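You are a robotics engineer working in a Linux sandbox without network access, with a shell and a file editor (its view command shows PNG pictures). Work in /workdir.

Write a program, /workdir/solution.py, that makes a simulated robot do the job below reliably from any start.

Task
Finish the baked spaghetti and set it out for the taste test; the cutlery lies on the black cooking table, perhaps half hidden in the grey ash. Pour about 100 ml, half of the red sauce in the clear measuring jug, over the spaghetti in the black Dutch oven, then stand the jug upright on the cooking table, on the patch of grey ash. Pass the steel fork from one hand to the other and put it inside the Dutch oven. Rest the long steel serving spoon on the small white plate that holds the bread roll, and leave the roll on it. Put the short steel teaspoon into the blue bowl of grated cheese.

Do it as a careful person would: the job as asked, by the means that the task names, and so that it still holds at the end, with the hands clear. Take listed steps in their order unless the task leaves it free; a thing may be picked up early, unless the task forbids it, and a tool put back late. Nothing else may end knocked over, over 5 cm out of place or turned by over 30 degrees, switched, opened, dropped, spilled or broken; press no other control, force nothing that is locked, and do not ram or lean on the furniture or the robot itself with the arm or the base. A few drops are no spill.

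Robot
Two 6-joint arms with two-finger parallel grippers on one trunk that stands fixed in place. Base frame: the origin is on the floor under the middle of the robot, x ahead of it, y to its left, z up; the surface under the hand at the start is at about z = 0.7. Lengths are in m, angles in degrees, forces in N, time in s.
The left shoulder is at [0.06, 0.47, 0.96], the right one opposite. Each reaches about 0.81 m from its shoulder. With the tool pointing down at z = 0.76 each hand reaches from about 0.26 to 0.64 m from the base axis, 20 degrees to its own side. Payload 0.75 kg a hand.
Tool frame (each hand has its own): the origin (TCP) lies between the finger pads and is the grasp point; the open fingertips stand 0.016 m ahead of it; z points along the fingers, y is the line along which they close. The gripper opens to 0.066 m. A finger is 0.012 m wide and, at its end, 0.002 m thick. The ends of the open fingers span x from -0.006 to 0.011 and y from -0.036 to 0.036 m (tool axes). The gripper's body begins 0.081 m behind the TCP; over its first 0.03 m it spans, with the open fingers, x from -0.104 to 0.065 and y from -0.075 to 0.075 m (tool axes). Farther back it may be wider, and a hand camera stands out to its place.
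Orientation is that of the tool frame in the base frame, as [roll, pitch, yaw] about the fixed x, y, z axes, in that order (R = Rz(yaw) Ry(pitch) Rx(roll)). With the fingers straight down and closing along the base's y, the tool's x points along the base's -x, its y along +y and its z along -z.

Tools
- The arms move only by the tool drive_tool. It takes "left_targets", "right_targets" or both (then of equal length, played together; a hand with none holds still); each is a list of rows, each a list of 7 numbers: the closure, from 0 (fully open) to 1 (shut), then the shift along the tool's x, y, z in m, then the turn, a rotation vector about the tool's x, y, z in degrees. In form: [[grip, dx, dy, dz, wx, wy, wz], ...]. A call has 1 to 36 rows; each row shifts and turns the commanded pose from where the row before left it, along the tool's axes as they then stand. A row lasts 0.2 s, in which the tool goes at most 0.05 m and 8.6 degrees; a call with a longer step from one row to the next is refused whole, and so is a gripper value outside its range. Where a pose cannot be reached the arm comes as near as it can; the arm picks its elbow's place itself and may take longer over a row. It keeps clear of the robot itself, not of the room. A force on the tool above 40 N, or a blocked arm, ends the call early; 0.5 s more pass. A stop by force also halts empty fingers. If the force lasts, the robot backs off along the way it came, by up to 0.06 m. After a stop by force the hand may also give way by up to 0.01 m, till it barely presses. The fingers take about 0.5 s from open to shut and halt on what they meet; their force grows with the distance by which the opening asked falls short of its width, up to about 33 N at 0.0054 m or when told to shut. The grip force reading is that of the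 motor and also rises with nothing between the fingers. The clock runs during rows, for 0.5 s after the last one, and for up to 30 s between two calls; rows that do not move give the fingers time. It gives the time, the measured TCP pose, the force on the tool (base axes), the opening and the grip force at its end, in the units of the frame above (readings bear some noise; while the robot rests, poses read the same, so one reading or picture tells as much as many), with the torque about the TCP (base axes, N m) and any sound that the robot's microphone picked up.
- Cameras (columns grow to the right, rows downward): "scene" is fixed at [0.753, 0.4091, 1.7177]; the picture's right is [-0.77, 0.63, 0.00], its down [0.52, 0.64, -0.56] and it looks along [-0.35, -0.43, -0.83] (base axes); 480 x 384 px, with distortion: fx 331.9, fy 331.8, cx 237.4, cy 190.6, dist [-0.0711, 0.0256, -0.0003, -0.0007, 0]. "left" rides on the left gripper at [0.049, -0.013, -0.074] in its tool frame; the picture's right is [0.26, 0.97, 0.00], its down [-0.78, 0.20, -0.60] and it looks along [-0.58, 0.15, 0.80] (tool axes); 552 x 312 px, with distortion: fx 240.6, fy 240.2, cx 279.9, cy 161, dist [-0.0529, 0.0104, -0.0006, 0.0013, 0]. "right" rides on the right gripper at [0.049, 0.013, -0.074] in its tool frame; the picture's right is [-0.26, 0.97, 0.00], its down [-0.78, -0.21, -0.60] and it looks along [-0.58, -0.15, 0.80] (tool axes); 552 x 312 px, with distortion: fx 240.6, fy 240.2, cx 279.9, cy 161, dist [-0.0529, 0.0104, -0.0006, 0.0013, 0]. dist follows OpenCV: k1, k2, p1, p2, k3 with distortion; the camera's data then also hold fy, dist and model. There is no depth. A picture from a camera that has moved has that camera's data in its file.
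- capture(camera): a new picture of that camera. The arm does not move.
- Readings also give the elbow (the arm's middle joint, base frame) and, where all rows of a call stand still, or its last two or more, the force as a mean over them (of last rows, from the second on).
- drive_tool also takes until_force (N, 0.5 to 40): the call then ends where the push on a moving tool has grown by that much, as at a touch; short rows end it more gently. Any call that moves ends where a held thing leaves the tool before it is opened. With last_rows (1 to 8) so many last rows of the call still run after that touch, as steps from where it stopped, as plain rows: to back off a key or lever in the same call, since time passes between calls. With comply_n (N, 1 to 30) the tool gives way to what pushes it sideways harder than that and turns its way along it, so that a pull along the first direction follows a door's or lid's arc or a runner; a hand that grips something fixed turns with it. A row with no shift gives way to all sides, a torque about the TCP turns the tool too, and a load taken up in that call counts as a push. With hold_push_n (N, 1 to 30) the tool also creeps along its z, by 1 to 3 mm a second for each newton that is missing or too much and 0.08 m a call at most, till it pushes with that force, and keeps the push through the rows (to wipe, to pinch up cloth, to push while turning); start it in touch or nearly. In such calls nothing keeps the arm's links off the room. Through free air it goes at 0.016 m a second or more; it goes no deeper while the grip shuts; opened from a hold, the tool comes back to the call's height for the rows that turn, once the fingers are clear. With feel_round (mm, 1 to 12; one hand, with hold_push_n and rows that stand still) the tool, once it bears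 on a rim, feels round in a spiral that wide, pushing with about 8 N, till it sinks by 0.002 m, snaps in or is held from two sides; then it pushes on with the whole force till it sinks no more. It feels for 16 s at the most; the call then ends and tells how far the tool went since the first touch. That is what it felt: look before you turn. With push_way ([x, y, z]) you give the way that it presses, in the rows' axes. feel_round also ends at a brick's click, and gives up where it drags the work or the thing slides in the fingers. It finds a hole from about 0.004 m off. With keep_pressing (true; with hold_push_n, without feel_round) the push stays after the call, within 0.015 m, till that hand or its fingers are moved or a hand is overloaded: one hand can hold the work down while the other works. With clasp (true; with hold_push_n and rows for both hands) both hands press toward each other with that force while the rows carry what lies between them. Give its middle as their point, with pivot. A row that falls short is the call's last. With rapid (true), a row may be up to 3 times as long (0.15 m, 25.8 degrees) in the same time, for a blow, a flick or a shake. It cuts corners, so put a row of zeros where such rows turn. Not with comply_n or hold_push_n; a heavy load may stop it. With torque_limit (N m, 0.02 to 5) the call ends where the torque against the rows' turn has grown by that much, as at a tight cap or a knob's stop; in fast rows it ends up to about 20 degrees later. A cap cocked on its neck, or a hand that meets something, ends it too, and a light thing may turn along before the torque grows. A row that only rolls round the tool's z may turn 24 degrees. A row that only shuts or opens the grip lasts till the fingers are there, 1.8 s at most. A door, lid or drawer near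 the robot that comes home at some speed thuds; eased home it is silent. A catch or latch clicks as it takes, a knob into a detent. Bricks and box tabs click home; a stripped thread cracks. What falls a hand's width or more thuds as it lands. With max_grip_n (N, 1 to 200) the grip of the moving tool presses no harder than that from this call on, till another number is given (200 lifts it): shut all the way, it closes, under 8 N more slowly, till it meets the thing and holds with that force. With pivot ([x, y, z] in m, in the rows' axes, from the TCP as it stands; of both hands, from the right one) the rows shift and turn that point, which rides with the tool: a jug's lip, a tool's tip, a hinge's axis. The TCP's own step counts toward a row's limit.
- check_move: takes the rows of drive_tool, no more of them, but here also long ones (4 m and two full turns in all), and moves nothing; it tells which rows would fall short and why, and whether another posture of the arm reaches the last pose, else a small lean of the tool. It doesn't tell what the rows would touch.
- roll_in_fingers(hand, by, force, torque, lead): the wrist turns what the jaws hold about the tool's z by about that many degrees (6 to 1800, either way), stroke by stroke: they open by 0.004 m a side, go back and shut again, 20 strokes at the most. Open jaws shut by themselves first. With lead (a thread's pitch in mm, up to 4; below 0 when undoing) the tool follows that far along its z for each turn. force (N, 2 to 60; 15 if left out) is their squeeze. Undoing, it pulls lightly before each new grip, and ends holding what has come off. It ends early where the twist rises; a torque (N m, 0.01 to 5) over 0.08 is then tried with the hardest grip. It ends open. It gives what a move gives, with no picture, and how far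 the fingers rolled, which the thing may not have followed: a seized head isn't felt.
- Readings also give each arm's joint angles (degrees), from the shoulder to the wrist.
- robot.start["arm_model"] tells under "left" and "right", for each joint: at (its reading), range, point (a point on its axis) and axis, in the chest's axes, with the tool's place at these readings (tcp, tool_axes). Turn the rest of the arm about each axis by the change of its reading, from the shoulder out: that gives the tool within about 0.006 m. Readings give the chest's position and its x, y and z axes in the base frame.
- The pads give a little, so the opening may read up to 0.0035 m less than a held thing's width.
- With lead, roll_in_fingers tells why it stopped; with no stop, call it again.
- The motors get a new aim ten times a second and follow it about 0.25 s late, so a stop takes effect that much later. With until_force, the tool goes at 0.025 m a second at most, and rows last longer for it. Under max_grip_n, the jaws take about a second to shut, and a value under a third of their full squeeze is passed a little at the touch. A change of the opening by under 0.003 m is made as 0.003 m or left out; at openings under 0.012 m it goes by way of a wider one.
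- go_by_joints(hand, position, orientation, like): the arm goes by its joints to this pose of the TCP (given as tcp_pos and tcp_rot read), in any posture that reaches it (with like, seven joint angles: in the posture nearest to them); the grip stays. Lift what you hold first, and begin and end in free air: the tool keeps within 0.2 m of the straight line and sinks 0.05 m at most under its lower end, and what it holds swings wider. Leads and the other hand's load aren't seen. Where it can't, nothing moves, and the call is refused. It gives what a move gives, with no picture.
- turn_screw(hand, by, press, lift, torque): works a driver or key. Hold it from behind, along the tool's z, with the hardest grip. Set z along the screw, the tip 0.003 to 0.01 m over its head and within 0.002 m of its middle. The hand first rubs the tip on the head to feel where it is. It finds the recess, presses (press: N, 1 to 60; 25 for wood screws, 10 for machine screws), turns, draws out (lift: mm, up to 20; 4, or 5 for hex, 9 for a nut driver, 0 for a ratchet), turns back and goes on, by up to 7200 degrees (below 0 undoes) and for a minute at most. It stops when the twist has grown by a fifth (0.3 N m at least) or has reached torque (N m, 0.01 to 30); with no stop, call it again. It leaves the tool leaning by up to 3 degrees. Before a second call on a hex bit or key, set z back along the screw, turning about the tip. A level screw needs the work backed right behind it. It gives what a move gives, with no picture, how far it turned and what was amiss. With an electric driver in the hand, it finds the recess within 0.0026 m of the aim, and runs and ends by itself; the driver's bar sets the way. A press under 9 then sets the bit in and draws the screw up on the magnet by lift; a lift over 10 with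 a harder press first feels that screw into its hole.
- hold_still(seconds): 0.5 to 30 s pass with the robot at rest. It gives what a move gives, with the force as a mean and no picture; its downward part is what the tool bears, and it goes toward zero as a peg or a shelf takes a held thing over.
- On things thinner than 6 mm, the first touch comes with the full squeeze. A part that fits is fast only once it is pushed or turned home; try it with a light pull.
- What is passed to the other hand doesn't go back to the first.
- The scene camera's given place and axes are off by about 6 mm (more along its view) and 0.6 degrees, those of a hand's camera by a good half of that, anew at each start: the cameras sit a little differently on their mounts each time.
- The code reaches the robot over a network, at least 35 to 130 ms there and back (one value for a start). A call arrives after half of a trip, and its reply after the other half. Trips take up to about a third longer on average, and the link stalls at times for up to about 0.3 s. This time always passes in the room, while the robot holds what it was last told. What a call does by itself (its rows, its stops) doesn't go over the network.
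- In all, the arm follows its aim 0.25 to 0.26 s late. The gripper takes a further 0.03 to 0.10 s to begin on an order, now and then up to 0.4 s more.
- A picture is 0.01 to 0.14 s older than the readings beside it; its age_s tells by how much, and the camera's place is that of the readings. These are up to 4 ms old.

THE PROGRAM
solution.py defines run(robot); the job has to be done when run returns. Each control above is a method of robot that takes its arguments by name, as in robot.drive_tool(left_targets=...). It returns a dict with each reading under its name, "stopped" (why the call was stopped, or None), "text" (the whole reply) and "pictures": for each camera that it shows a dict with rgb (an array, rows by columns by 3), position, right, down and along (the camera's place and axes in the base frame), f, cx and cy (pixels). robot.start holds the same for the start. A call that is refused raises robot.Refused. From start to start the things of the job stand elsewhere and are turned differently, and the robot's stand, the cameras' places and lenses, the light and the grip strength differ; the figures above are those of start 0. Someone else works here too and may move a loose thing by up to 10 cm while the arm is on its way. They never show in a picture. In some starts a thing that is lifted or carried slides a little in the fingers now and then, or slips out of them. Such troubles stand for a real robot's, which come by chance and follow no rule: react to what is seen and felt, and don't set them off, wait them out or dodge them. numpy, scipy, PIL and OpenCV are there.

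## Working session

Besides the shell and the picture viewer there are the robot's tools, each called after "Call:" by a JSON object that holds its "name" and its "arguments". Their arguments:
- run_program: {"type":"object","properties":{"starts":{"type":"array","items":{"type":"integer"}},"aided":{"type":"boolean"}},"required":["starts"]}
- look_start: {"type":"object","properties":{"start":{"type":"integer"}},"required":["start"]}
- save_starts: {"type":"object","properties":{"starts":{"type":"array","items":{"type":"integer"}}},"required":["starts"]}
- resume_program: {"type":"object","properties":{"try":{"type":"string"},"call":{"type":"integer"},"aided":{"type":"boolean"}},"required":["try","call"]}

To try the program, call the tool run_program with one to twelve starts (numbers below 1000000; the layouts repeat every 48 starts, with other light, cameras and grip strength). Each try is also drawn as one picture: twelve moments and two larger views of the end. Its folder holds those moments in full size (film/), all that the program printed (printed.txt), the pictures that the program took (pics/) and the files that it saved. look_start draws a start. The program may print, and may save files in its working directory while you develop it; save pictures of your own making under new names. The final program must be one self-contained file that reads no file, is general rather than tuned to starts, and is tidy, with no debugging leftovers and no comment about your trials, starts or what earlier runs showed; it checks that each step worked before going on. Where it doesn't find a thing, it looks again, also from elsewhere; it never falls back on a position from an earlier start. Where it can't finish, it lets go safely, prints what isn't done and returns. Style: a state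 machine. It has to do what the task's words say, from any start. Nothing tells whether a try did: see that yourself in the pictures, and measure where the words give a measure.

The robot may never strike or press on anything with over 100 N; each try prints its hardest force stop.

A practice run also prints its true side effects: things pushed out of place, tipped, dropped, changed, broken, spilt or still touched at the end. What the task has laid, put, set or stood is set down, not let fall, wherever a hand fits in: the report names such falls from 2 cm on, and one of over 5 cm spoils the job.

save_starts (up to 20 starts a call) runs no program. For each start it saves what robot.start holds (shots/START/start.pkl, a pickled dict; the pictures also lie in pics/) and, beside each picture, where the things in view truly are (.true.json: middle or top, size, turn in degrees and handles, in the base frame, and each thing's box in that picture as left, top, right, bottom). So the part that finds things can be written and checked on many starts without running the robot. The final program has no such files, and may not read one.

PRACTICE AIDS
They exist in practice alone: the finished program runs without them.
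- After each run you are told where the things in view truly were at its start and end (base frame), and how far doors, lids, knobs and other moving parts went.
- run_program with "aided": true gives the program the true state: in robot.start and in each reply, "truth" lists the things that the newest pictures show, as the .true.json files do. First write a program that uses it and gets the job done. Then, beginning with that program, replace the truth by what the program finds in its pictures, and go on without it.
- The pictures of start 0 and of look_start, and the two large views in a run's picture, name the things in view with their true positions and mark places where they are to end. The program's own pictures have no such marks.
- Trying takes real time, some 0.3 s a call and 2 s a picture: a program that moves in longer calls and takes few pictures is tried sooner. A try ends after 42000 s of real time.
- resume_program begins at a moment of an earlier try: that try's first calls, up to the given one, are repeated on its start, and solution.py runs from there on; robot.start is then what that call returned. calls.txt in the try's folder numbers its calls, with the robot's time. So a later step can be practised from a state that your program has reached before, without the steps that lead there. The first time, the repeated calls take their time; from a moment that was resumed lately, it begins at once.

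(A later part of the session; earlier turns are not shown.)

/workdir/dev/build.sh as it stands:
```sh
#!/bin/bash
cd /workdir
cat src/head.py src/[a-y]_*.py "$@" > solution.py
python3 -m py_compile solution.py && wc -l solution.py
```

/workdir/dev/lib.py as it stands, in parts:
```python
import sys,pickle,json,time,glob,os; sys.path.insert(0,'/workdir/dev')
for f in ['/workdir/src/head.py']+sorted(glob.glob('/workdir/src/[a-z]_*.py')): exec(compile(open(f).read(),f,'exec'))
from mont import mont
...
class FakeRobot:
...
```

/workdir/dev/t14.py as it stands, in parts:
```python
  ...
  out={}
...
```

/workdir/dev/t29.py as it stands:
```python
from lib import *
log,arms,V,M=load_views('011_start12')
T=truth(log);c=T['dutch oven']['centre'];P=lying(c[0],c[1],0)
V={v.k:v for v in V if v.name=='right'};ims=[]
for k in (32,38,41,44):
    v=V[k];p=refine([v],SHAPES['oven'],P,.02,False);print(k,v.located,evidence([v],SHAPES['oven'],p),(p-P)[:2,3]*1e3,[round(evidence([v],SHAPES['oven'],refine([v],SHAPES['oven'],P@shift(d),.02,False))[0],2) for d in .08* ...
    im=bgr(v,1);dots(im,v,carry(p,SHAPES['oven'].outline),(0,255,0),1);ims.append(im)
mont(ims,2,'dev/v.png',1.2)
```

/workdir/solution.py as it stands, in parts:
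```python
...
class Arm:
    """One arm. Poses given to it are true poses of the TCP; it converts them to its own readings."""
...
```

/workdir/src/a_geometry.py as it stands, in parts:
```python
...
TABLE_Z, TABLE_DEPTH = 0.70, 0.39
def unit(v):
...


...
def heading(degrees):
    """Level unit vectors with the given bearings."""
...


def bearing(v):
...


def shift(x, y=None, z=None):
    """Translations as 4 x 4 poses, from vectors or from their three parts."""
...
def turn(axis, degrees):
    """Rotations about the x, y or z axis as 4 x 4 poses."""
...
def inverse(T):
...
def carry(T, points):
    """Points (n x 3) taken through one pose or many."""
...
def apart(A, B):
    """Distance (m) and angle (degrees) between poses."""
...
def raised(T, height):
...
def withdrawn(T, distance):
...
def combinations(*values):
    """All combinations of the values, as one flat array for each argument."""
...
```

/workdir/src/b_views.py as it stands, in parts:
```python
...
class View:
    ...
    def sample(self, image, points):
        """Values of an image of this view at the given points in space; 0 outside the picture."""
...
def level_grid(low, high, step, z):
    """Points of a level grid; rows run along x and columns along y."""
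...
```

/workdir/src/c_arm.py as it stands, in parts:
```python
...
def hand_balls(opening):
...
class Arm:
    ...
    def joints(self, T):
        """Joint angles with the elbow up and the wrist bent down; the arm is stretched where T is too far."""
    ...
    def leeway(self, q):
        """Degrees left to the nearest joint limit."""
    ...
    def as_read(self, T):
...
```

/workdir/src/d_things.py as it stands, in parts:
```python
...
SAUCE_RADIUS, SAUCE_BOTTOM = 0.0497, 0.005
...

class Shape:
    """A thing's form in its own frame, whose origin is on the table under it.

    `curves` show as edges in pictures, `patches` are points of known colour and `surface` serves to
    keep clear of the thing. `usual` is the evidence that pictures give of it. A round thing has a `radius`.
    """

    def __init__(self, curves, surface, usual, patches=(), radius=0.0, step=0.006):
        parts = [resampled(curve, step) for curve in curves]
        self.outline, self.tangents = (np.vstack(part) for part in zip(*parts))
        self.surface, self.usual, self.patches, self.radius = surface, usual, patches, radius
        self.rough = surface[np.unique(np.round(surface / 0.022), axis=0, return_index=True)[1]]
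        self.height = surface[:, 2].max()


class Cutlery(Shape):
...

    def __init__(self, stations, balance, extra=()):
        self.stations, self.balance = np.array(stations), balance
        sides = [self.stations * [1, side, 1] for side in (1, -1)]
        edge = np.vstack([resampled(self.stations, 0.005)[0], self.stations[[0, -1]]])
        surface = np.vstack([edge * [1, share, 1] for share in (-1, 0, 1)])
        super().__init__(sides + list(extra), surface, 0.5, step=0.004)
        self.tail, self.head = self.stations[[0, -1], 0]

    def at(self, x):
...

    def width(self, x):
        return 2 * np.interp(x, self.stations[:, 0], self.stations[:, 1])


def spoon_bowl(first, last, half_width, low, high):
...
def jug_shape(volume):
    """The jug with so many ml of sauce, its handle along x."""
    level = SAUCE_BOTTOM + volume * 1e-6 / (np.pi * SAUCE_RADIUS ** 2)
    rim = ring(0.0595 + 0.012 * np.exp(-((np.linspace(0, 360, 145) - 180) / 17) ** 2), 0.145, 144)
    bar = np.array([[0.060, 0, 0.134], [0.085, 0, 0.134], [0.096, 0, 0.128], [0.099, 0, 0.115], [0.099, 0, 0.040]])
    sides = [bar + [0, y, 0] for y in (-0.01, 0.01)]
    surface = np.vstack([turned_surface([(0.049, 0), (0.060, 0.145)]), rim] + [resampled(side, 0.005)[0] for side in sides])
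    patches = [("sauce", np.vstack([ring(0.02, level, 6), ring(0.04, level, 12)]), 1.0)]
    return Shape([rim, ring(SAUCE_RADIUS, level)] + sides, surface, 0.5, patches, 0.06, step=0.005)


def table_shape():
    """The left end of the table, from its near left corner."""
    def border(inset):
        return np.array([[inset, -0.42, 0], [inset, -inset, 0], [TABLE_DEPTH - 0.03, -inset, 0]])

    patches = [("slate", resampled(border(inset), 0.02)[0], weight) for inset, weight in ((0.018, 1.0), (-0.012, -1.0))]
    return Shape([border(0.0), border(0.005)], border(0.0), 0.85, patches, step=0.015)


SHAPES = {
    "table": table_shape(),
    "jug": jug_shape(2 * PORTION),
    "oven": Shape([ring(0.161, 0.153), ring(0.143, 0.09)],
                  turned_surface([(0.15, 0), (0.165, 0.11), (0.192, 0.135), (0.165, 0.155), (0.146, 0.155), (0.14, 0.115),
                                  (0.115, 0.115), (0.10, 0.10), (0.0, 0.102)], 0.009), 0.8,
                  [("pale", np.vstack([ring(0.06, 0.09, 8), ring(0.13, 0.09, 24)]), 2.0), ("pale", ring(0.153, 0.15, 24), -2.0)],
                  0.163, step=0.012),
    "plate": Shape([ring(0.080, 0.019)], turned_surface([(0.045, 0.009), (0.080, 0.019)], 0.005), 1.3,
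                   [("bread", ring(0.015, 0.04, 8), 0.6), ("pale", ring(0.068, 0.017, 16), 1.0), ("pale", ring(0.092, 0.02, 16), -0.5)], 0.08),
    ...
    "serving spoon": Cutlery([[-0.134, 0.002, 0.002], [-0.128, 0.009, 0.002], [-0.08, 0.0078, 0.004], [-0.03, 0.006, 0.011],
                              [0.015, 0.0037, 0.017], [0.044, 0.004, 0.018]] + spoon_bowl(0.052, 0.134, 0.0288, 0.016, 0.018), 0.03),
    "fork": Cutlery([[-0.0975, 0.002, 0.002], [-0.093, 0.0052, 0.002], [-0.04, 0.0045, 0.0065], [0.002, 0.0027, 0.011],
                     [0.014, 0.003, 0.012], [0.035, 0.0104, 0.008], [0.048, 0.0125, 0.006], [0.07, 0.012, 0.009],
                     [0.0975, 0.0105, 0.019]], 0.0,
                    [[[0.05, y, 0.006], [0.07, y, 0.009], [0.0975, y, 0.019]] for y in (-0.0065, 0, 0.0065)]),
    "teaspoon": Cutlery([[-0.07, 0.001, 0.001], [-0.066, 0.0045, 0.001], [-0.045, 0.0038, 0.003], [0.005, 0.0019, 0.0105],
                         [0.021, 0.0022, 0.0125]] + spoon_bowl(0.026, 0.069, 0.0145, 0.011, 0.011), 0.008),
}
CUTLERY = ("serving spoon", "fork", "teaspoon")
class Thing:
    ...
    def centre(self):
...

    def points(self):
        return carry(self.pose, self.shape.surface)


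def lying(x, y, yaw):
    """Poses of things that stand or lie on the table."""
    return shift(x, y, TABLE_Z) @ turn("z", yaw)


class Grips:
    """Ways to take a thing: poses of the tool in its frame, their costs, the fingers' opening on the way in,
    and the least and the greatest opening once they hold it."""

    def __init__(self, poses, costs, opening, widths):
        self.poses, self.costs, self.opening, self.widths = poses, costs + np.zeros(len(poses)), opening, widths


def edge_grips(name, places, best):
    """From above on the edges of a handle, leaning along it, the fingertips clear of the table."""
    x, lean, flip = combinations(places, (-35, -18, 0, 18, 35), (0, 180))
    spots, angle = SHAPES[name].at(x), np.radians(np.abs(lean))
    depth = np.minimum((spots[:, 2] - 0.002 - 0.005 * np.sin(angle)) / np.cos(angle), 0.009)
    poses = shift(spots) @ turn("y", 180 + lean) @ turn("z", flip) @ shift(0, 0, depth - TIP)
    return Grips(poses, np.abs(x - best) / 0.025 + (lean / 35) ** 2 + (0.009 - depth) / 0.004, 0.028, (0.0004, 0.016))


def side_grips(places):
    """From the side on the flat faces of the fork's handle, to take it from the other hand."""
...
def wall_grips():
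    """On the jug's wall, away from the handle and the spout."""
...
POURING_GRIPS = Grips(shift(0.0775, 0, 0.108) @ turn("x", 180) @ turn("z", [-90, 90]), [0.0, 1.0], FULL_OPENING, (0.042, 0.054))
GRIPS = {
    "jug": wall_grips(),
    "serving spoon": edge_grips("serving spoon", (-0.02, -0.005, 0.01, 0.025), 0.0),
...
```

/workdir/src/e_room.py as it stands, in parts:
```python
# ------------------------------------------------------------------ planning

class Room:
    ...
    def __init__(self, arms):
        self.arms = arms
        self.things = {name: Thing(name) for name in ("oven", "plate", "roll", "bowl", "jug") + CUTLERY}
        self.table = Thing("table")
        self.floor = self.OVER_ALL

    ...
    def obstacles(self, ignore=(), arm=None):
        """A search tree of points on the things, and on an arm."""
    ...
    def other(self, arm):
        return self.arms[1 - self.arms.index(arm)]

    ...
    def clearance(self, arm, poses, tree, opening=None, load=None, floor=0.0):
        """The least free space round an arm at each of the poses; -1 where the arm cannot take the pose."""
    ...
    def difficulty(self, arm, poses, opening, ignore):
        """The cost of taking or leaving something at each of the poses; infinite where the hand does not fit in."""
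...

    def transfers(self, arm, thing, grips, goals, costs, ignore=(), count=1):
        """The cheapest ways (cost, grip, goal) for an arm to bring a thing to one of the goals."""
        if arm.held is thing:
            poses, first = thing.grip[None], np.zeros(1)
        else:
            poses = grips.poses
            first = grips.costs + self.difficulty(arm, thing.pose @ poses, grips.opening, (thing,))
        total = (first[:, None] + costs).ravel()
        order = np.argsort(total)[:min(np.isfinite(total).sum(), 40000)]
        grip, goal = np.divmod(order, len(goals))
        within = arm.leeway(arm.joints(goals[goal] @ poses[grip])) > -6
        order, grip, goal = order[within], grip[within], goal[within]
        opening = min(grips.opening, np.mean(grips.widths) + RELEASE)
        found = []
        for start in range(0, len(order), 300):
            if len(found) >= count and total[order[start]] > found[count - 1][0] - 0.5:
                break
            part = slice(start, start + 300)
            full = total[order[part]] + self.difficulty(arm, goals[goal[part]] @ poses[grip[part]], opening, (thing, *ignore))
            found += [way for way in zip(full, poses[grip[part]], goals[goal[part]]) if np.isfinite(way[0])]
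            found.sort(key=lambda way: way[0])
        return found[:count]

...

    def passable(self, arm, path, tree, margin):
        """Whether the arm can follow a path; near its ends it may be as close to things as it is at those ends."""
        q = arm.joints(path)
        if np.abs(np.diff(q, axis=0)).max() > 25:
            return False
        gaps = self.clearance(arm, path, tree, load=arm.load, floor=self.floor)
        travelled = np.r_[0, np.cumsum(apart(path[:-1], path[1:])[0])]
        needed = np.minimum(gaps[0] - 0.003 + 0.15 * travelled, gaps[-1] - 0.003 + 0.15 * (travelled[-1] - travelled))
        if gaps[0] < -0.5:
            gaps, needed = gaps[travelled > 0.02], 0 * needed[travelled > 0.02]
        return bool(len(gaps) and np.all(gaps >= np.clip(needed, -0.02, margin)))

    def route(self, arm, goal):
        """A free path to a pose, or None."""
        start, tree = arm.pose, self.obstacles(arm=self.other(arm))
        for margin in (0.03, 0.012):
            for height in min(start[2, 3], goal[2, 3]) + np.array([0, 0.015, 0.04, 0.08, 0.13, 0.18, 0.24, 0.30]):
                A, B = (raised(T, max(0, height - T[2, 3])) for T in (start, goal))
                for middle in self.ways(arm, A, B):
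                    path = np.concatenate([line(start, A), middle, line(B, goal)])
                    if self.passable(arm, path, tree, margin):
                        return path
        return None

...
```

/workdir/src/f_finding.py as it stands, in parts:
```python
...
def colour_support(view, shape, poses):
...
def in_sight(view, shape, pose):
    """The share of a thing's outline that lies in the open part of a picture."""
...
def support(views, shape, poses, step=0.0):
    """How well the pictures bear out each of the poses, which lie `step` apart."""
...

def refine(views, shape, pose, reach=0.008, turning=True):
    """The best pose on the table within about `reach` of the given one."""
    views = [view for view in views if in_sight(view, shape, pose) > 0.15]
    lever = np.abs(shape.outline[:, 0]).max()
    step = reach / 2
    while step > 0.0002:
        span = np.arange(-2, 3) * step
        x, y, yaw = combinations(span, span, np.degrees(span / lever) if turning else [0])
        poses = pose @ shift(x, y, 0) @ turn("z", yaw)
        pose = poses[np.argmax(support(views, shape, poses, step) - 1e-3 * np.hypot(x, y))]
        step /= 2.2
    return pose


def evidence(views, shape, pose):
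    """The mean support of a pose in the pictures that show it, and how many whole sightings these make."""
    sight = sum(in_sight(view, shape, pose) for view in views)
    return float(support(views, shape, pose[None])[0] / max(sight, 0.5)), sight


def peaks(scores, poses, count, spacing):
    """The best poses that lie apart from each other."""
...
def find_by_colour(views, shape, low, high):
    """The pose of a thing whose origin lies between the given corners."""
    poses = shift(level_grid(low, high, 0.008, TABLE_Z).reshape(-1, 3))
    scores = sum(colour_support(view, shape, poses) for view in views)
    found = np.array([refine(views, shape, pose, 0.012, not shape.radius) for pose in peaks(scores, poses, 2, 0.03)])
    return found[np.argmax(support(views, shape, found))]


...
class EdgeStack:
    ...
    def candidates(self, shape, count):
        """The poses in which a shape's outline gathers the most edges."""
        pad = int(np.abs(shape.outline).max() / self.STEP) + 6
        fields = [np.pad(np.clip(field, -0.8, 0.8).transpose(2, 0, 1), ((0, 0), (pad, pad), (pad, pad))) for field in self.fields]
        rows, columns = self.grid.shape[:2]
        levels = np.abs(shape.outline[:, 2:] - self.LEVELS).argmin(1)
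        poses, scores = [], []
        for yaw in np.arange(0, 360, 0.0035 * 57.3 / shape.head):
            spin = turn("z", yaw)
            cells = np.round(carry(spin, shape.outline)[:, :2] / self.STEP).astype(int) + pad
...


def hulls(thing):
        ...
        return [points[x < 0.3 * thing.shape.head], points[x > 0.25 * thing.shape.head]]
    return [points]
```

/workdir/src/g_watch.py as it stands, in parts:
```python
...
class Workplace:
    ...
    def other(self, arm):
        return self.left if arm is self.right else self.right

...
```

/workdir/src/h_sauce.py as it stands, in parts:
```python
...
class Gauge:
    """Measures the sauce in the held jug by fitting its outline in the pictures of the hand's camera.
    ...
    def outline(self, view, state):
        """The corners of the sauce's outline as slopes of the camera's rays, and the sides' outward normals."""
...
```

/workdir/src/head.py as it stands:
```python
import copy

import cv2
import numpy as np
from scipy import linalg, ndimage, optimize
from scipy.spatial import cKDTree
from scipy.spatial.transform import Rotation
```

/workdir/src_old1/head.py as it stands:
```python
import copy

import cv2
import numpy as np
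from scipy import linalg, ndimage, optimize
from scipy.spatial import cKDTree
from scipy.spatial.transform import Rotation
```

View /workdir/dev/v.png

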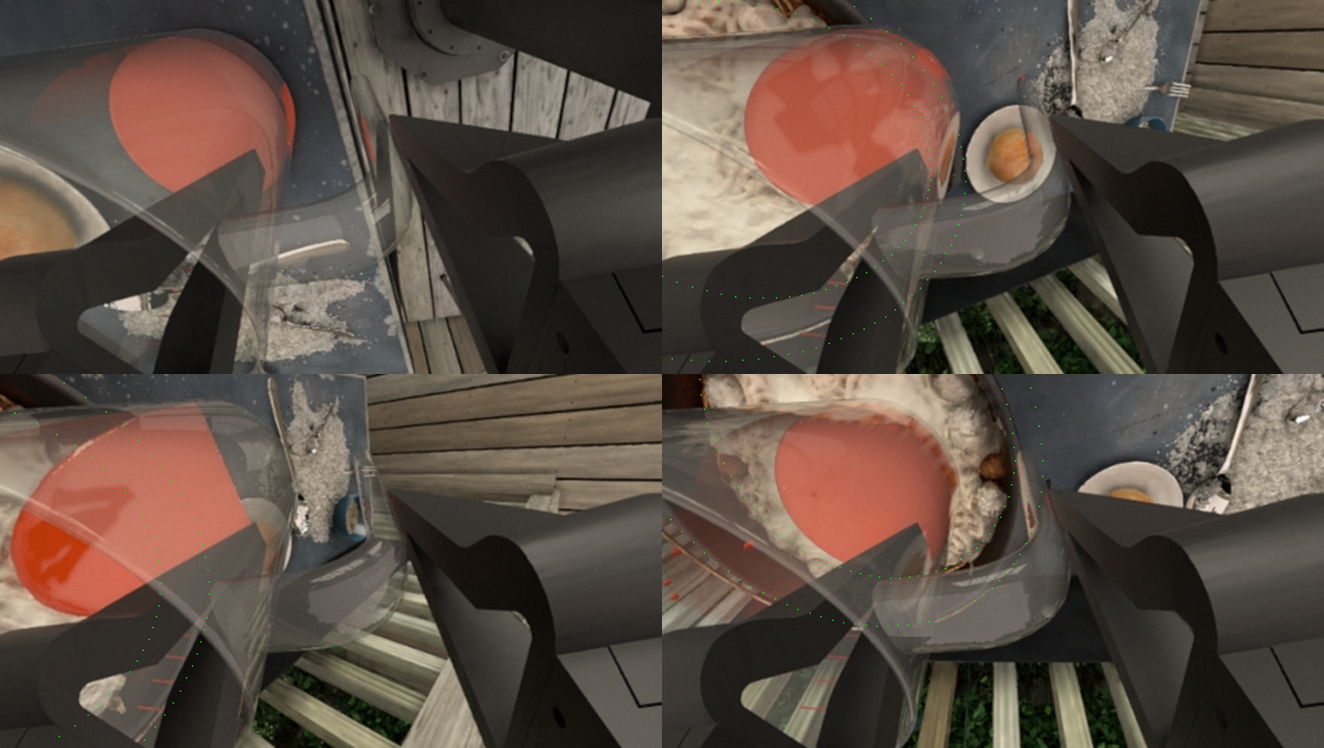

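```bash
cd /workdir && python3 - <<'E'
import re
def sub(f,a,b):
    s=open(f).read(); assert s.count(a)==1,(f,a,s.count(a)); open(f,'w').write(s.replace(a,b))
d='src/d_things.py'
sub(d,'''class Shape:
''','''def thinned(points, spacing):
    """Some of the points, the outermost first, such that none is farther than `spacing` from them."""
    kept, gaps = [], np.linalg.norm(points - points.mean(0), axis=1) + 1
    while gaps.max() > spacing:
        kept.append(points[gaps.argmax()])
        gaps = np.minimum(gaps, np.linalg.norm(points - kept[-1], axis=1))
    return np.array(kept)


class Shape:
''')
sub(d,"self.rough = surface[np.unique(np.round(surface / 0.022), axis=0, return_index=True)[1]]","self.rough = thinned(surface, 3 * step)")
f='src/f_finding.py'
sub(f,'''def refine(views, shape, pose, reach=0.008, turning=True):
    """The best pose on the table within about `reach` of the given one."""
    views = [view for view in views if in_sight(view, shape, pose) > 0.15]
    lever = np.abs(shape.outline[:, 0]).max()
    step = reach / 2
    while step > 0.0002:
        span = np.arange(-2, 3) * step
        x, y, yaw = combinations(span, span, np.degrees(span / lever) if turning else [0])
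        poses = pose @ shift(x, y, 0) @ turn("z", yaw)
        pose = poses[np.argmax(support(views, shape, poses, step) - 1e-3 * np.hypot(x, y))]
''','''def refine(views, shape, pose, reach=0.008):
    """The best pose within about `reach` of the given one, in the plane on which the thing rests."""
    views = [view for view in views if in_sight(view, shape, pose) > 0.15]
    step = reach / 2
    while step > 0.0002:
        span = np.arange(-2, 3) * step
        x, y, yaw = combinations(span, span, np.degrees(span / shape.lever) if shape.lever else [0])
        poses = pose @ shift(x, y, 0) @ turn("z", yaw)
        pose = poses[np.argmax(support(views, shape, poses, step) - 1e-3 * np.hypot(x, y))]
''')
sub(f,'''    scores = sum(colour_support(view, shape, poses) for view in views)
    found = np.array([refine(views, shape, pose, 0.012, not shape.radius) for pose in peaks(scores, poses, 2, 0.03)])
    return found[np.argmax(support(views, shape, found))]
''','''    sight = sum(view.sample(view.open_view, carry(poses, shape.outline[::8])).mean(-1) for view in views)
    scores = sum(colour_support(view, shape, poses) for view in views) / (sight + 1)
    found = [refine(views, shape, pose, 0.012) for pose in peaks(scores, poses, 3, 0.03)]
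    return max(found, key=lambda pose: evidence(views, shape, pose, 1.0)[0])
''')
sub(f,'''def evidence(views, shape, pose):
    """The mean support of a pose in the pictures that show it, and how many whole sightings these make."""
    sight = sum(in_sight(view, shape, pose) for view in views)
    return float(support(views, shape, pose[None])[0] / max(sight, 0.5)), sight
''','''def evidence(views, shape, pose, least_sight=0.3):
    """The mean support of a pose in the pictures that show it, as a share of what is usual,
    and how many whole sightings these pictures make."""
    sight = sum(in_sight(view, shape, pose) for view in views)
    return float(support(views, shape, pose[None])[0] / max(sight, least_sight) / shape.usual), sight
''')
sub(d,'''    keep clear of the thing. `usual` is the evidence that pictures give of it. A round thing has a `radius`.
    """

    def __init__(self, curves, surface, usual, patches=(), radius=0.0, step=0.006):''','''    keep clear of the thing. `usual` is the evidence that pictures give of it. A round thing has a `radius`;
    one whose turn can be seen has a `lever`.
    """

    def __init__(self, curves, surface, usual, patches=(), radius=0.0, lever=0.0, step=0.006):''')
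sub(d,"self.surface, self.usual, self.patches, self.radius = surface, usual, patches, radius","self.surface, self.usual, self.patches, self.radius, self.lever = surface, usual, patches, radius, lever")
sub(d,'''    def __init__(self, stations, balance, extra=()):
        self.stations, self.balance = np.array(stations), balance
''','''    def __init__(self, stations, usual, extra=()):
        self.stations = np.array(stations)
''')
sub(d,'''        super().__init__(sides + list(extra), surface, 0.5, step=0.004)
        self.tail, self.head = self.stations[[0, -1], 0]
''','''        super().__init__(sides + list(extra), surface, usual, lever=self.stations[-1, 0], step=0.004)
''')
sub(d,'''
    def width(self, x):
        return 2 * np.interp(x, self.stations[:, 0], self.stations[:, 1])
''','')
sub(d,"surface, 0.5, patches, 0.06, step=0.005)","surface, 0.63, patches, radius=0.06, lever=0.1, step=0.005)")
sub(d,"0.85, patches, step=0.015)","0.85, patches, lever=0.4, step=0.015)")
sub(d,"0.009), 0.8,","0.009), 0.7,")
sub(d,"0.005), 1.3,","0.005), 1.5,")
sub(d,"0.016, 0.018), 0.03),","0.016, 0.018), 0.8),")
sub(d,"[0.0975, 0.0105, 0.019]], 0.0,","[0.0975, 0.0105, 0.019]], 0.7,")
sub(d,"0.011, 0.011), 0.008),","0.011, 0.011), 0.6),")
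s=open(f).read().replace('shape.head','shape.lever');s=s.replace('''    return [points]

''','''    return [points]


def ash_spots(views, table):
    """Spots on the ash, and the share of the jug's foot that would stand on ash at each."""
    step = 0.005
    grid = level_grid(table[:2, 3] + (0, -0.45), table[:2, 3] + (TABLE_DEPTH, 0), step, TABLE_Z)
    sights = [view.sample(view.uncluttered, grid) for view in views]
    seen = sum(sights) > 0.9
    light = sum(view.sample(view.rgb, grid)[..., 0] * sight for view, sight in zip(views, sights)) / np.maximum(sum(sights), 0.9)
    threshold, _ = cv2.threshold(light[seen].astype(np.uint8), 0, 1, cv2.THRESH_OTSU)
    foot = cv2.getStructuringElement(cv2.MORPH_ELLIPSE, (int(2 * SAUCE_RADIUS / step),) * 2).astype(float)
    ash, known = (ndimage.convolve(layer.astype(float), foot, mode="constant") for layer in (seen & (light > threshold), seen))
    cover = (ash / np.maximum(known, 0.5 * foot.sum()))[::3, ::3]
    return grid[::3, ::3][cover > 0.5], cover[cover > 0.5]

''');open(f,'w').write(s)
E
sed -i 's/,.02,False)/,.02)/g' dev/t29.py
python3 dev/t14.py | cut -c1-200
```

```text
 0 yaw    0.2 m4.4 jug  -3  -1 e0.95 n6| oven -11   5 e0.96 n2| plate  -4   2 e1.00 n5| roll  -8   4 e1.10 n4| bowl  -7   0 e0.95 n7|  3.7
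 3 yaw   -0.3 m4.5 jug   0  -0 e1.16 n8| oven   7   2 e0.80 n3| plate  -1  -1 e1.01 n6| roll  -2  -3 e0.98 n6| bowl   2  -4 e1.05 n8|  3.1
 8 yaw   -0.5 m4.3 jug   1  -1 e1.02 n6| oven  -8  -4 e1.09 n2| plate   1  -1 e1.08 n5| roll  -2  -3 e0.91 n4| bowl   3  -1 e1.00 n7|  3.0
12 yaw   -0.3 m4.2 jug  -3  -3 e1.10 n6| oven   0   1 e0.96 n3| plate  -4  -4 e0.98 n5| roll  -0  -5 e1.05 n4| bowl  -1  -5 e1.07 n7|  3.3
13 yaw    0.5 m5.8 jug  -4   0 e0.92 n7| oven   6   3 e0.96 n3| plate  -3   1 e1.09 n6| roll  -4  -0 e1.14 n5| bowl  -3   1 e1.35 n7|  3.1
15 yaw   -0.3 m1.0 jug   7  -1 e0.96 n5| oven  -0   0 e1.02 n2| plate   6   2 e1.00 n6| roll   5  -0 e1.04 n5| bowl   5   2 e1.04 n8|  3.4
17 yaw   -0.0 m5.4 jug   3   2 e1.03 n7| oven   5   0 e0.99 n2| plate   2   2 e1.02 n6| roll   1   2 e0.98 n5| bowl   2  -0 e0.96 n7|  3.2
18 yaw    0.2 m6.5 jug  -3   0 e0.95 n6| oven  -9  -2 e1.00 n3| plate  -3  -1 e0.91 n5| roll  -1   1 e0.87 n6| bowl  -1  -0 e0.95 n10|  3.2
19 yaw    0.7 m5.0 jug  -4   1 e0.89 n8| oven  -0  -5 e1.11 n2| plate  -5   2 e1.08 n6| roll  -5   2 e1.12 n6| bowl  -5  -1 e1.27 n6|  3.5
23 yaw    0.5 m2.3 jug  -9   1 e1.15 n5| oven  -7  -8 e0.90 n4| plate  -9   2 e0.91 n6| roll -10   4 e0.91 n6| bowl  -7   4 e1.08 n7|  3.3
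28 yaw    0.3 m4.2 jug   0   1 e1.12 n5| oven  -3   8 e1.29 n2| plate  -0   0 e1.05 n4| roll   3  -1 e0.96 n4| bowl  -1  -2 e1.02 n6|  2.8
31 yaw   -0.2 m4.0 jug   2  -4 e0.88 n7| oven  -1  -2 e0.88 n3| plate   1  -5 e0.98 n5| roll  -1  -5 e0.87 n6| bowl   5  -6 e1.16 n6|  3.2
33 yaw    0.4 m4.3 jug  -5   5 e0.93 n7| oven   2  12 e0.98 n3| plate  -6   6 e1.01 n5| roll  -9   7 e1.09 n4| bowl -10   3 e1.08 n6|  3.4
39 yaw   -1.1 m5.0 jug  -0  -1 e1.19 n6| oven   2  -8 e1.05 n3| plate  -1   0 e1.06 n5| roll  -3   1 e1.03 n4| bowl   0   0 e1.21 n7|  3.4
45 yaw   -0.3 m4.4 jug  -9   4 e0.93 n8| oven  -2   5 e0.95 n3| plate -12   2 e0.88 n6| roll -12   1 e1.05 n5| bowl -12  -2 e0.92 n8|  3.2
47 yaw    0.2 m4.9 jug  -0   3 e1.13 n5| oven  -7   7 e0.94 n3| plate  -3   3 e1.07 n5| roll  -2   3 e1.00 n5| bowl  -3   2 e1.25 n8|  3.5
```

```bash
cd /workdir && python3 - <<'E'
def sub(f,a,b):
    s=open(f).read(); assert s.count(a)==1,(f,a,s.count(a)); open(f,'w').write(s.replace(a,b))
e='src/e_room.py'
s=open(e).read()
i=s.index('    def transfers(');j=s.index('    def passable(')
s=s[:i]+s[j:]
s=s.replace("# ------------------------------------------------------------------ planning","# ------------------------------------------------------------------ the room")
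open(e,'w').write(s)
sub(e,'''        for margin in (0.03, 0.012):
            for height in''','''        demands = [(self.OVER_ALL - 0.02, 0.03)] * (arm.held is None) + [(self.floor, 0.03), (self.floor, 0.012)]
        for floor, margin in demands:
            for height in''')
sub(e,"if self.passable(arm, path, tree, margin):","if self.passable(arm, path, tree, floor, margin):")
sub(e,"def passable(self, arm, path, tree, margin):","def passable(self, arm, path, tree, floor, margin):")
sub(e,"gaps = self.clearance(arm, path, tree, load=arm.load, floor=self.floor)","gaps = self.clearance(arm, path, tree, load=arm.load, floor=floor)")
sub(e,'''        self.arms = arms
''','''        self.left, self.right = self.arms = arms
''')
sub(e,"return self.arms[1 - self.arms.index(arm)]","return self.left if arm is self.right else self.right")
sub('src/head.py',"import copy\n","import contextlib\nimport copy\nimport enum\nfrom collections import Counter, namedtuple\n")
sub('src/head.py',"from scipy.spatial import cKDTree\n","from scipy.spatial import cKDTree\nfrom scipy.spatial.distance import cdist\n")
d='src/d_things.py'
sub(d,'''    def points(self):
        return carry(self.pose, self.shape.surface)
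''','''    def points(self):
        return carry(self.pose, self.shape.surface)

    @contextlib.contextmanager
    def supposed_at(self, pose):
        """Lets a plan take the thing to be somewhere else, or nowhere."""
        real = self.pose
        self.pose = pose
        try:
            yield
        finally:
            self.pose = real
''')
sub(d,'''        self.poses, self.costs, self.opening, self.widths = poses, costs + np.zeros(len(poses)), opening, widths
''','''        self.poses, self.costs, self.opening, self.widths = poses, costs + np.zeros(len(poses)), opening, widths
        self.release = min(opening, np.mean(widths) + RELEASE)

    def priced(self, costs):
        """Those of the grips that have a finite cost."""
        return Grips(self.poses[np.isfinite(costs)], costs[np.isfinite(costs)], self.opening, self.widths)
''')
sub(d,'''def edge_grips(name, places, best):''','''def edge_grips(name, places, leans=(-35, -18, 0, 18, 35)):''')
sub(d,"combinations(places, (-35, -18, 0, 18, 35), (0, 180))","combinations(places, leans, (0, 180))")
sub(d,"np.abs(x - best) / 0.025","np.abs(x) / 0.025")
s=open(d).read();i=s.index('GRIPS = {\n    "jug"')
s=s[:i]+'''PASSING_GRIPS = side_grips((-0.05, -0.062, -0.074))
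GRIPS = {
    "jug": wall_grips(),
    "serving spoon": edge_grips("serving spoon", (-0.02, -0.005, 0.01, 0.025)),
    "fork": edge_grips("fork", (-0.02, -0.008, 0.004), (-18, 0, 18, 35)),
    "teaspoon": edge_grips("teaspoon", (-0.014, -0.004, 0.006)),
}


def fork_in_oven():
    """On its edge, as the second hand holds it, across the middle of the food."""
    yaw, roll = combinations(np.arange(0, 360, 20), (-90, -65, 65, 90))
    return turn("z", yaw) @ shift(0, 0, 0.119) @ turn("y", 2) @ turn("x", roll) @ shift(0, 0, -0.006)


def spoon_on_plate():
    """On a chord of the plate, its narrow neck beside the roll."""
    yaw, side = combinations(np.arange(0, 360, 15), (-1, 1))
    return turn("z", yaw) @ shift(-0.039, side * 0.055, 0.014) @ turn("y", -3)


def teaspoon_in_bowl():
    """Head down on the cheese, its handle over the rim."""
    yaw, pitch = combinations(np.arange(0, 360, 15), (20, 30))
    return turn("z", yaw) @ shift(0.012, 0, 0.036) @ turn("y", pitch) @ shift(-0.047, 0, 0)


# What each piece of cutlery goes to, and its possible poses in that thing's frame.
HOMES = {"fork": ("oven", fork_in_oven()), "serving spoon": ("plate", spoon_on_plate()), "teaspoon": ("bowl", teaspoon_in_bowl())}
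'''
open(d,'w').write(s)
E
cat > src/ee_plans.py <<'E'


# ------------------------------------------------------------------ plans

Move = namedtuple("Move", "cost arm grip goal")


class Planner(Room):
    """Chooses where things are put, by which arm and with which grip."""

    HOVER = 0.008
    POURING_HEIGHT = 0.885
    SETTING_ASIDE = 4.0

    def putting_costs(self, arm, poses, grips, ignore):
        return self.difficulty(arm, raised(poses, self.HOVER), grips.release, ignore)

    def best_move(self, thing, arms, grips, goals, costs, ignore=()):
        """The cheapest way to bring a thing to one of the goals, or None."""
        best = Move(np.inf, None, None, None)
        for arm in arms:
            if thing.grip is None:
                poses, first = grips.poses, grips.costs + self.difficulty(arm, thing.pose @ grips.poses, grips.opening, (thing,))
            elif arm.held is thing:
                poses, first = thing.grip[None], np.zeros(1)
            else:
                continue
            total = (first[:, None] + costs).ravel()
            order = np.argsort(total)[:min(np.isfinite(total).sum(), 30000)]
            order = order[arm.leeway(arm.joints(goals[order % len(goals)] @ poses[order // len(goals)])) > -6]
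            for part in np.array_split(order, len(order) // 300 + 1):
                if not len(part) or total[part[0]] > best.cost - 0.3:
                    break
                grip, goal = poses[part // len(goals)], goals[part % len(goals)]
                full = total[part] + self.putting_costs(arm, goal @ grip, grips, (thing, *ignore))
                if full.min() < best.cost:
                    best = Move(full.min(), arm, grip[full.argmin()], goal[full.argmin()])
        return best if best.arm else None

    def room_costs(self, thing, poses, ignore=()):
        """The cost of leaving a thing in each of the poses, for its nearness to other things."""
        points = carry(poses, thing.shape.rough)
        gap = self.gaps(self.obstacles((thing, *ignore)), points, 0.0).min(-1)
        for other in self.things.values():
            if other.standing and other.shape.radius and other not in (thing, *ignore):
                gap = np.minimum(gap, np.linalg.norm((points - other.centre)[..., :2], axis=-1).min(-1) - other.shape.radius + 0.01)
        return np.where(gap > 0.014, np.maximum(0.035 - gap, 0) / 0.01, np.inf)

    def places(self, thing, spots, ignore=()):
        """Poses in which a thing has room at the given spots of the table, their costs and their spots' numbers."""
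        spot, yaw = combinations(np.arange(len(spots)), np.arange(0, 360, 30 if thing.shape.radius else 15))
        poses = lying(spots[spot, 0], spots[spot, 1], yaw)
        foot = carry(inverse(self.table.pose) @ poses, thing.shape.rough[thing.shape.rough[:, 2] < 0.025])
        inside = np.minimum(foot[..., 0], -foot[..., 1]).min(-1) > 0.015
        costs = self.room_costs(thing, poses[inside], ignore)
        return tuple(values[np.isfinite(costs)] for values in (poses[inside], costs, spot[inside]))

    # cutlery

    def homes(self, thing):
        """The poses in which a piece of cutlery may be left at its place, and their costs."""
        name, rests = HOMES[thing.name]
        holder, roll = self.things[name], self.things["roll"]
        poses = holder.pose @ rests
        costs = self.room_costs(thing, poses, (holder, roll))
        if name == "plate":
            costs += np.maximum(0.015 - cKDTree(roll.points()).query(carry(poses, thing.shape.surface))[0].min(-1), 0) / 0.004
        return poses[np.isfinite(costs)], costs[np.isfinite(costs)]

    def endings(self, thing, arm, grips):
        """The tool's poses, and their costs, for leaving a piece of cutlery at home by each grip (rows)."""
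        goals, costs = self.homes(thing)
        poses = goals @ grips.poses[:, None]
        return poses, grips.costs[:, None] + costs + self.putting_costs(arm, poses, grips, (thing,))

    def useful_grips(self, thing, arm, grips):
        """The grips by which an arm can bring a piece of cutlery home."""
        return grips.priced(self.endings(thing, arm, grips)[1].min(1, initial=np.inf))

    def takers(self, thing):
        """The arms that may pick up a piece of cutlery, each with its grips."""
        if thing.name == "fork":
            return {self.left: GRIPS["fork"]}
        return {arm: self.useful_grips(thing, arm, GRIPS[thing.name]) for arm in self.arms}

    def handover(self):
        """The move of the right hand that takes the fork from the left, or None. Its goal is the fork's pose then."""
        fork = self.left.held
        grips = self.useful_grips(fork, self.right, PASSING_GRIPS)
        giving, taking = hand_balls(GRIPS["fork"].release), hand_balls(grips.opening)
        gaps = np.array([(cdist(carry(grip, taking[:, :3]), carry(fork.grip, giving[:, :3])) - taking[:, 3:] - giving[:, 3]).min()
                         for grip in grips.poses])
        grips = grips.priced(np.where(gaps > 0.008, grips.costs + np.maximum(0.025 - gaps, 0) / 0.004, np.inf))

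        x, y, z, yaw, lean = combinations((0.30, 0.36, 0.42), (-0.08, 0, 0.08), np.arange(0.80, 1.0, 0.04),
                                          (-25, 0, 25, 155, 180, 205), (35, 45, 55))
        poses = shift(x, y, z) @ turn("z", yaw) @ turn("x", -lean * np.sign(heading(yaw)[:, 0]))
        free = self.clearance(self.left, poses @ fork.grip, self.obstacles(), load=self.left.load) > 0.035
        poses, costs = poses[free], ((z - 0.8) / 0.06 + np.abs(lean - 45) / 20 + np.abs(y) / 0.1)[free]
        costs += self.difficulty(self.left, poses @ fork.grip, GRIPS["fork"].release, ())
        best = None
        for grip, cost in zip(grips.poses, grips.costs):
            downward = (poses @ grip)[:, 2, 2] < 0
            total = cost + costs[downward] + self.difficulty(self.right, poses[downward] @ grip, grips.opening, ())
            if total.min(initial=np.inf) < (best.cost if best else np.inf):
                best = Move(total.min(), self.right, grip, poses[downward][total.argmin()])
        return best

    # the jug

    def pouring_poses(self, direction, tilts):
        """Poses of the jug that keep its lip over the middle of the oven, and all of it above the rim."""
        poses = turn("z", direction + 180) @ turn("y", -np.asarray(tilts, float)) @ shift(-Gauge.LIP)
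        lowest = carry(poses, SHAPES["jug"].rough)[..., 2].min(-1)
        return shift(*self.things["oven"].centre[:2], self.POURING_HEIGHT - lowest) @ poses

    def pouring_direction(self, grip):
        """The cost and the bearing of the best direction to pour in with a grip."""
        arm, jug = self.right, self.things["jug"]
        tree, load = self.obstacles((jug,)), carry(inverse(grip), jug.shape.rough)
        best = (np.inf, None)
        for direction in range(0, 360, 10):
            path = self.pouring_poses(direction, np.arange(0, 93, 4)) @ grip
            q = arm.joints(arm.as_read(path))
            if arm.leeway(q).min() > 1 and np.abs(np.diff(q, axis=0)).max() < 18:
                gap = self.clearance(arm, path, tree, POURING_GRIPS.release, load).min()
                cost = np.maximum(15 - arm.leeway(q).min(), 0) / 4 + np.maximum(0.03 - gap, 0) / 0.004 + np.abs(q[-1] - q[0]).sum() / 200
                best = min(best, (cost, direction)) if gap > 0.018 else best
        return best

    def pouring_grips(self):
        return POURING_GRIPS.priced(POURING_GRIPS.costs + [self.pouring_direction(grip)[0] for grip in POURING_GRIPS.poses])

    def hindered(self, thing, arm, poses, grips, jugs):
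        """Whether the jug, standing in each of the poses `jugs` (columns), would be in the way of the hand
        and of the thing that it holds by the grips, at each of the tool's poses (rows)."""
        centres, radii = arm.balls(np.stack([poses, withdrawn(poses, 0.04), withdrawn(poses, 0.075)], 1), GRIPS[thing.name].opening)
        piece = carry(poses @ inverse(grips), thing.shape.rough)
        centres = np.concatenate([centres.reshape(len(poses), -1, 3), piece], 1)
        radii = np.r_[np.tile(radii, 3), np.full(piece.shape[1], 0.004)]
        result = np.zeros((len(poses), len(jugs)), bool)
        for row, balls in zip(result, centres):
            heights = balls[:, 2] - TABLE_Z
            low = heights - radii < SHAPES["jug"].height + 0.012
            for offset, width in ((0.0, np.interp(heights, (0, 0.11, 0.145), (0.049, 0.058, 0.072))), (0.093, 0.014)):
                posts = jugs[:, :2, 3] + offset * jugs[:, :2, 0]
                row |= (cdist(posts, balls[low, :2]) < (radii + width + 0.012)[low]).any(1)
        return result

    def hindrances(self, thing, jugs):
        """What it costs for a piece of cutlery if the jug stands in each of the poses."""
        direct, by_detour = np.zeros((2, len(jugs)), bool)
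        for arm in [self.left] if thing.name == "fork" else self.arms:
            grips = GRIPS[thing.name]
            picks = thing.pose @ grips.poses
            can_pick = np.isfinite(self.difficulty(arm, picks, grips.opening, (thing,)))[:, None]
            can_pick = can_pick & ~self.hindered(thing, arm, picks, grips.poses, jugs)
            can_put = np.ones_like(can_pick)
            if thing.name != "fork":
                for row, grip, poses, costs in zip(can_put, grips.poses, *self.endings(thing, arm, grips)):
                    poses = poses[np.isfinite(costs)]
                    row[:] = len(poses) and ~self.hindered(thing, arm, poses[::len(poses) // 5 + 1], grip, jugs).all(0)
            direct |= (can_pick & can_put).any(0)
            by_detour |= can_put.any(0)
        return np.where(direct, 0.0, np.where(by_detour, self.SETTING_ASIDE, np.inf))

    def move_to_ash(self, spots, cover):
        """The move that stands the jug on the ash, or None, and the pieces of cutlery to be set aside before."""
        jug = self.things["jug"]
        pieces = [self.things[name] for name in CUTLERY if not self.things[name].done]
        poses, costs, spot = self.places(jug, spots, pieces)
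        with jug.supposed_at(None):
            tolls = [self.hindrances(piece, poses) for piece in pieces]
        costs = costs + sum(tolls) + (1 - cover[spot]) / 0.05
        move = self.best_move(jug, self.arms, GRIPS["jug"], poses, costs, pieces)
        if move is None:
            return None, []
        chosen = apart(poses, move.goal)
        return move, [piece for piece, toll in zip(pieces, tolls) if toll[np.argmin(sum(chosen))]]

    # places in between

    def best_pick(self, thing, takers):
        """The cheapest way for one of the takers to pick a thing up, or None."""
        moves = [Move(cost, arm, grip, None) for arm, grips in takers.items() for grip, cost in
                 zip(grips.poses, grips.costs + self.difficulty(arm, thing.pose @ grips.poses, grips.opening, (thing,)))]
        return min((move for move in moves if np.isfinite(move.cost)), key=lambda move: move.cost, default=None)

    def stopovers(self, thing, takers):
        """Free places on the table from which one of the takers can pick a thing up, and their costs."""
        corner = self.table.centre[:2]
        spots = level_grid((corner[0] + 0.04, -0.16), corner + (TABLE_DEPTH - 0.04, -0.03), 0.025, TABLE_Z).reshape(-1, 3)
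        poses, costs, _ = self.places(thing, spots)
        picking = np.full(len(poses), np.inf)
        for arm, grips in takers.items():
            for k in np.argsort(grips.costs, kind="stable")[::len(grips.costs) // 12 + 1]:
                open_to = picking > grips.costs[k] + 0.5
                cost = grips.costs[k] + self.difficulty(arm, poses[open_to] @ grips.poses[k], grips.opening, (thing,))
                picking[open_to] = np.minimum(picking[open_to], cost)
        distance, angle = apart(poses, thing.pose)
        return poses, costs + picking + distance / 0.15 + angle / 180
E
cat > dev/t30.py <<'E'
from lib import *
import json
def world(n):
    st=pickle.load(open(f'shots/{n}/start.pkl','rb'));T={}
    for f in sorted(glob.glob(f'shots/{n}/pics/*.true.json')):
        j=json.load(open(f));j=j if isinstance(j,list) else next(v for v in j.values() if isinstance(v,list))
        for t in j: T.setdefault(t['name'],t)
    rb=FakeRobot(st);arms=[Arm(rb,k) for k in('left','right')]
    for a in arms: a.read=shift(.28,a.shoulder[1],1.12)@turn('y',180)
    P=Planner(arms);P.floor=P.OVER_TABLE
    if 'cooking table coal spot' in T: sp=np.array(T['cooking table coal spot']['top'])
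    else: sp=np.array(T['bread plate']['centre'])+[-.08,.18,0]
    P.table.pose=lying(sp[0]-.2,sp[1]+.23,0)
    NM={'oven':'dutch oven','plate':'bread plate','roll':'bread plate','bowl':'parmesan bowl'}
    for k in P.things:
        t=T.get(NM.get(k,k))
        if k=='jug':
            j=T['measuring jug'];c=np.array(j['centre']);h=unit((np.array(j['handles'][0])-c)*[1,1,0]);ax=c-.015*h;P.things[k].pose=lying(ax[0],ax[1],bearing(h))
        elif t: P.things[k].pose=lying(t['centre'][0],t['centre'][1],t['yaw'] if k in CUTLERY else 0)
        elif k=='plate' or k=='roll': P.things[k].pose=lying(sp[0]+.08,sp[1]-.18,0)
        else: print(n,'no',k);P.things[k].done=True
    g=level_grid(sp[:2]-.15,sp[:2]+.15,.015,.7).reshape(-1,3);d=np.linalg.norm(g[:,:2]-sp[:2]-[-.01,.02],axis=1);cov=np.clip(.5+(.105-d)/.09,0,1)
    return P,g[cov>.5],cov[cov>.5]
def plan(n):
    t0=time.time();P,spots,cov=world(n);L,R=P.arms;J=P.things['jug'];s=f'{n:2d} '
    def stop(th,takers,tag):
        nonlocal s
        goals,costs=P.stopovers(th,takers);m=P.best_move(th,P.arms,GRIPS[th.name],goals,costs)
        if m is None: s+=f' {tag}:NONE';return False
        s+=f' {tag}:{m.arm.name[0]}{m.cost:.0f}';th.pose=m.goal;th.grip=None;m.arm.held=None;return True
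    G=P.pouring_grips();s+=str(np.round(G.costs).astype(int));m=P.best_pick(J,{R:G})
    if m is None: stop(J,{R:G},'prejug');m=P.best_pick(J,{R:G})
    if m is None: return s+' NOPOUR'
    s+=f" pour{m.cost:.0f}f{int(np.abs(m.grip-POURING_GRIPS.poses[0]).max()>.1)}b{P.pouring_direction(m.grip)[1]}";J.grip=m.grip;R.held=J
    if not stop(J,{L:GRIPS['jug']},'mid'): return s
    for it in range(4):
        m,aside=P.move_to_ash(spots,cov)
        if m is None: return s+' NOASH'
        if not aside: break
        th=aside[0]
        with J.supposed_at(m.goal): goals,costs=P.stopovers(th,P.takers(th))
        costs=costs+P.room_costs(th,goals);a=P.best_move(th,P.arms,GRIPS[th.name],goals,costs)
        if a is None: return s+f' NOASIDE {th.name}'
        s+=f' aside {th.name[:3]}:{a.arm.name[0]}{a.cost:.0f}';th.pose=a.goal
    J.pose=m.goal;s+=f" ash{m.cost:.0f} cov{cov[np.linalg.norm(spots-J.centre,axis=1).argmin()]:.2f}"
    F=P.things['fork']
    if not F.done:
        m=P.best_pick(F,P.takers(F))
        if m is None: return s+' NOFORK'
        F.grip=m.grip;L.held=F;h=P.handover();s+=f' fork{m.cost:.0f}'+(f'h{h.cost:.0f}z{h.goal[2,3]:.2f}' if h else ' NOHAND');L.held=None;F.grip=None;F.pose=None
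    for k in ('serving spoon','teaspoon'):
        th=P.things[k]
        if th.done: continue
        m=P.best_move(th,P.arms,GRIPS[k],*P.homes(th))
        if m is None: stop(th,P.takers(th),'via');m=P.best_move(th,P.arms,GRIPS[k],*P.homes(th))
        if m is None: s+=f' NO {k}';continue
        s+=f' {k[:3]}:{m.arm.name[0]}{m.cost:.0f}';th.pose=m.goal
    return s+f' {time.time()-t0:.0f}s'
if __name__=='__main__':
    for n in map(int,sys.argv[1:]): print(plan(n),flush=True)
E
sed -i "s#'/workdir/src/\[a-z\]_\*.py'#'/workdir/src/[a-y]*_*.py'#" dev/lib.py; sed -i 's#src/\[a-y\]_\*.py#$(LC_ALL=C ls src/[a-y]*_*.py)#' dev/build.sh; grep -n glob dev/lib.py | head -3; cat dev/build.sh; export OMP_NUM_THREADS=1; time python3 dev/t30.py 0 3 15 18
```

```text
1:import sys,pickle,json,time,glob,os; sys.path.insert(0,'/workdir/dev')
2:for f in ['/workdir/src/head.py']+sorted(glob.glob('/workdir/src/[a-y]*_*.py')): exec(compile(open(f).read(),f,'exec'))
8:    run=(glob.glob(f'/workdir/runs/{run}')+glob.glob(f'/workdir/runs/{run}*'))[0]
#!/bin/bash
cd /workdir
cat src/head.py $(LC_ALL=C ls src/[a-y]*_*.py) "$@" > solution.py
python3 -m py_compile solution.py && wc -l solution.py
 0 [2 3] pour2f0b270 mid:r0 aside ser:l11 ash0 cov1.00 fork1 NOHAND ser:l7 tea:l1 9s
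 3 [2 4] pour3f0b280 mid:r0 aside ser:l13 ash0 cov1.00 fork3 NOHAND ser:l8 tea:l0 8s
15 [2 5] prejug:l2 pour2f0b270 mid:r0 aside tea:l9 ash1 cov0.96 fork1 NOHAND ser:l9 tea:l3 11s
18 [1 4] pour3f0b290 mid:r0 aside ser:l21 ash7 cov0.76 fork0 NOHAND ser:l11 tea:l3 7s
real	0m35.292s
user	0m34.954s
sys	0m0.212s
```

```bash
cd /workdir && cat > dev/t31.py <<'E'
from t30 import *
P,spots,cov=world(0);L,R=P.arms;F=P.things['fork'];m=P.best_pick(F,P.takers(F));F.grip=m.grip;L.held=F;print(m.grip[:3]*1e3)
print(P.endings(F,R,PASSING_GRIPS)[1].min(1))
giving, taking = hand_balls(GRIPS["fork"].release), hand_balls(PASSING_GRIPS.opening)
print(np.array([(cdist(carry(grip, taking[:, :3]), carry(F.grip, giving[:, :3])) - taking[:, 3:] - giving[:, 3]).min() for grip in PASSING_GRIPS.poses])*1e3)
x, y, z, yaw, lean = combinations((0.30, 0.36, 0.42), (-0.08, 0, 0.08), np.arange(0.80, 1.0, 0.04),(-25, 0, 25, 155, 180, 205), (35, 45, 55))
poses = shift(x, y, z) @ turn("z", yaw) @ turn("x", -lean * np.sign(heading(yaw)[:, 0]))
c=P.clearance(L, poses @ F.grip, P.obstacles(), load=L.load);print((c>.035).sum(),c.max(),(poses@F.grip)[0,:3,2])
E
python3 dev/t31.py
```

```text
[[-951.1    0.  -309.     6.5]
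 [   0.  1000.     0.     0. ]
 [ 309.     0.  -951.1   18.8]]
[1.2 1.2 1.2 1.2 1.  1.  1.  1.  0.9 0.9 0.9 0.9]
[25.2 28.2 25.2 28.2 36.1 39.3 36.1 39.3 47.4 50.6 47.4 50.6]
0 0.03200000000000001 [-0.5 -0.4 -0.8]
```

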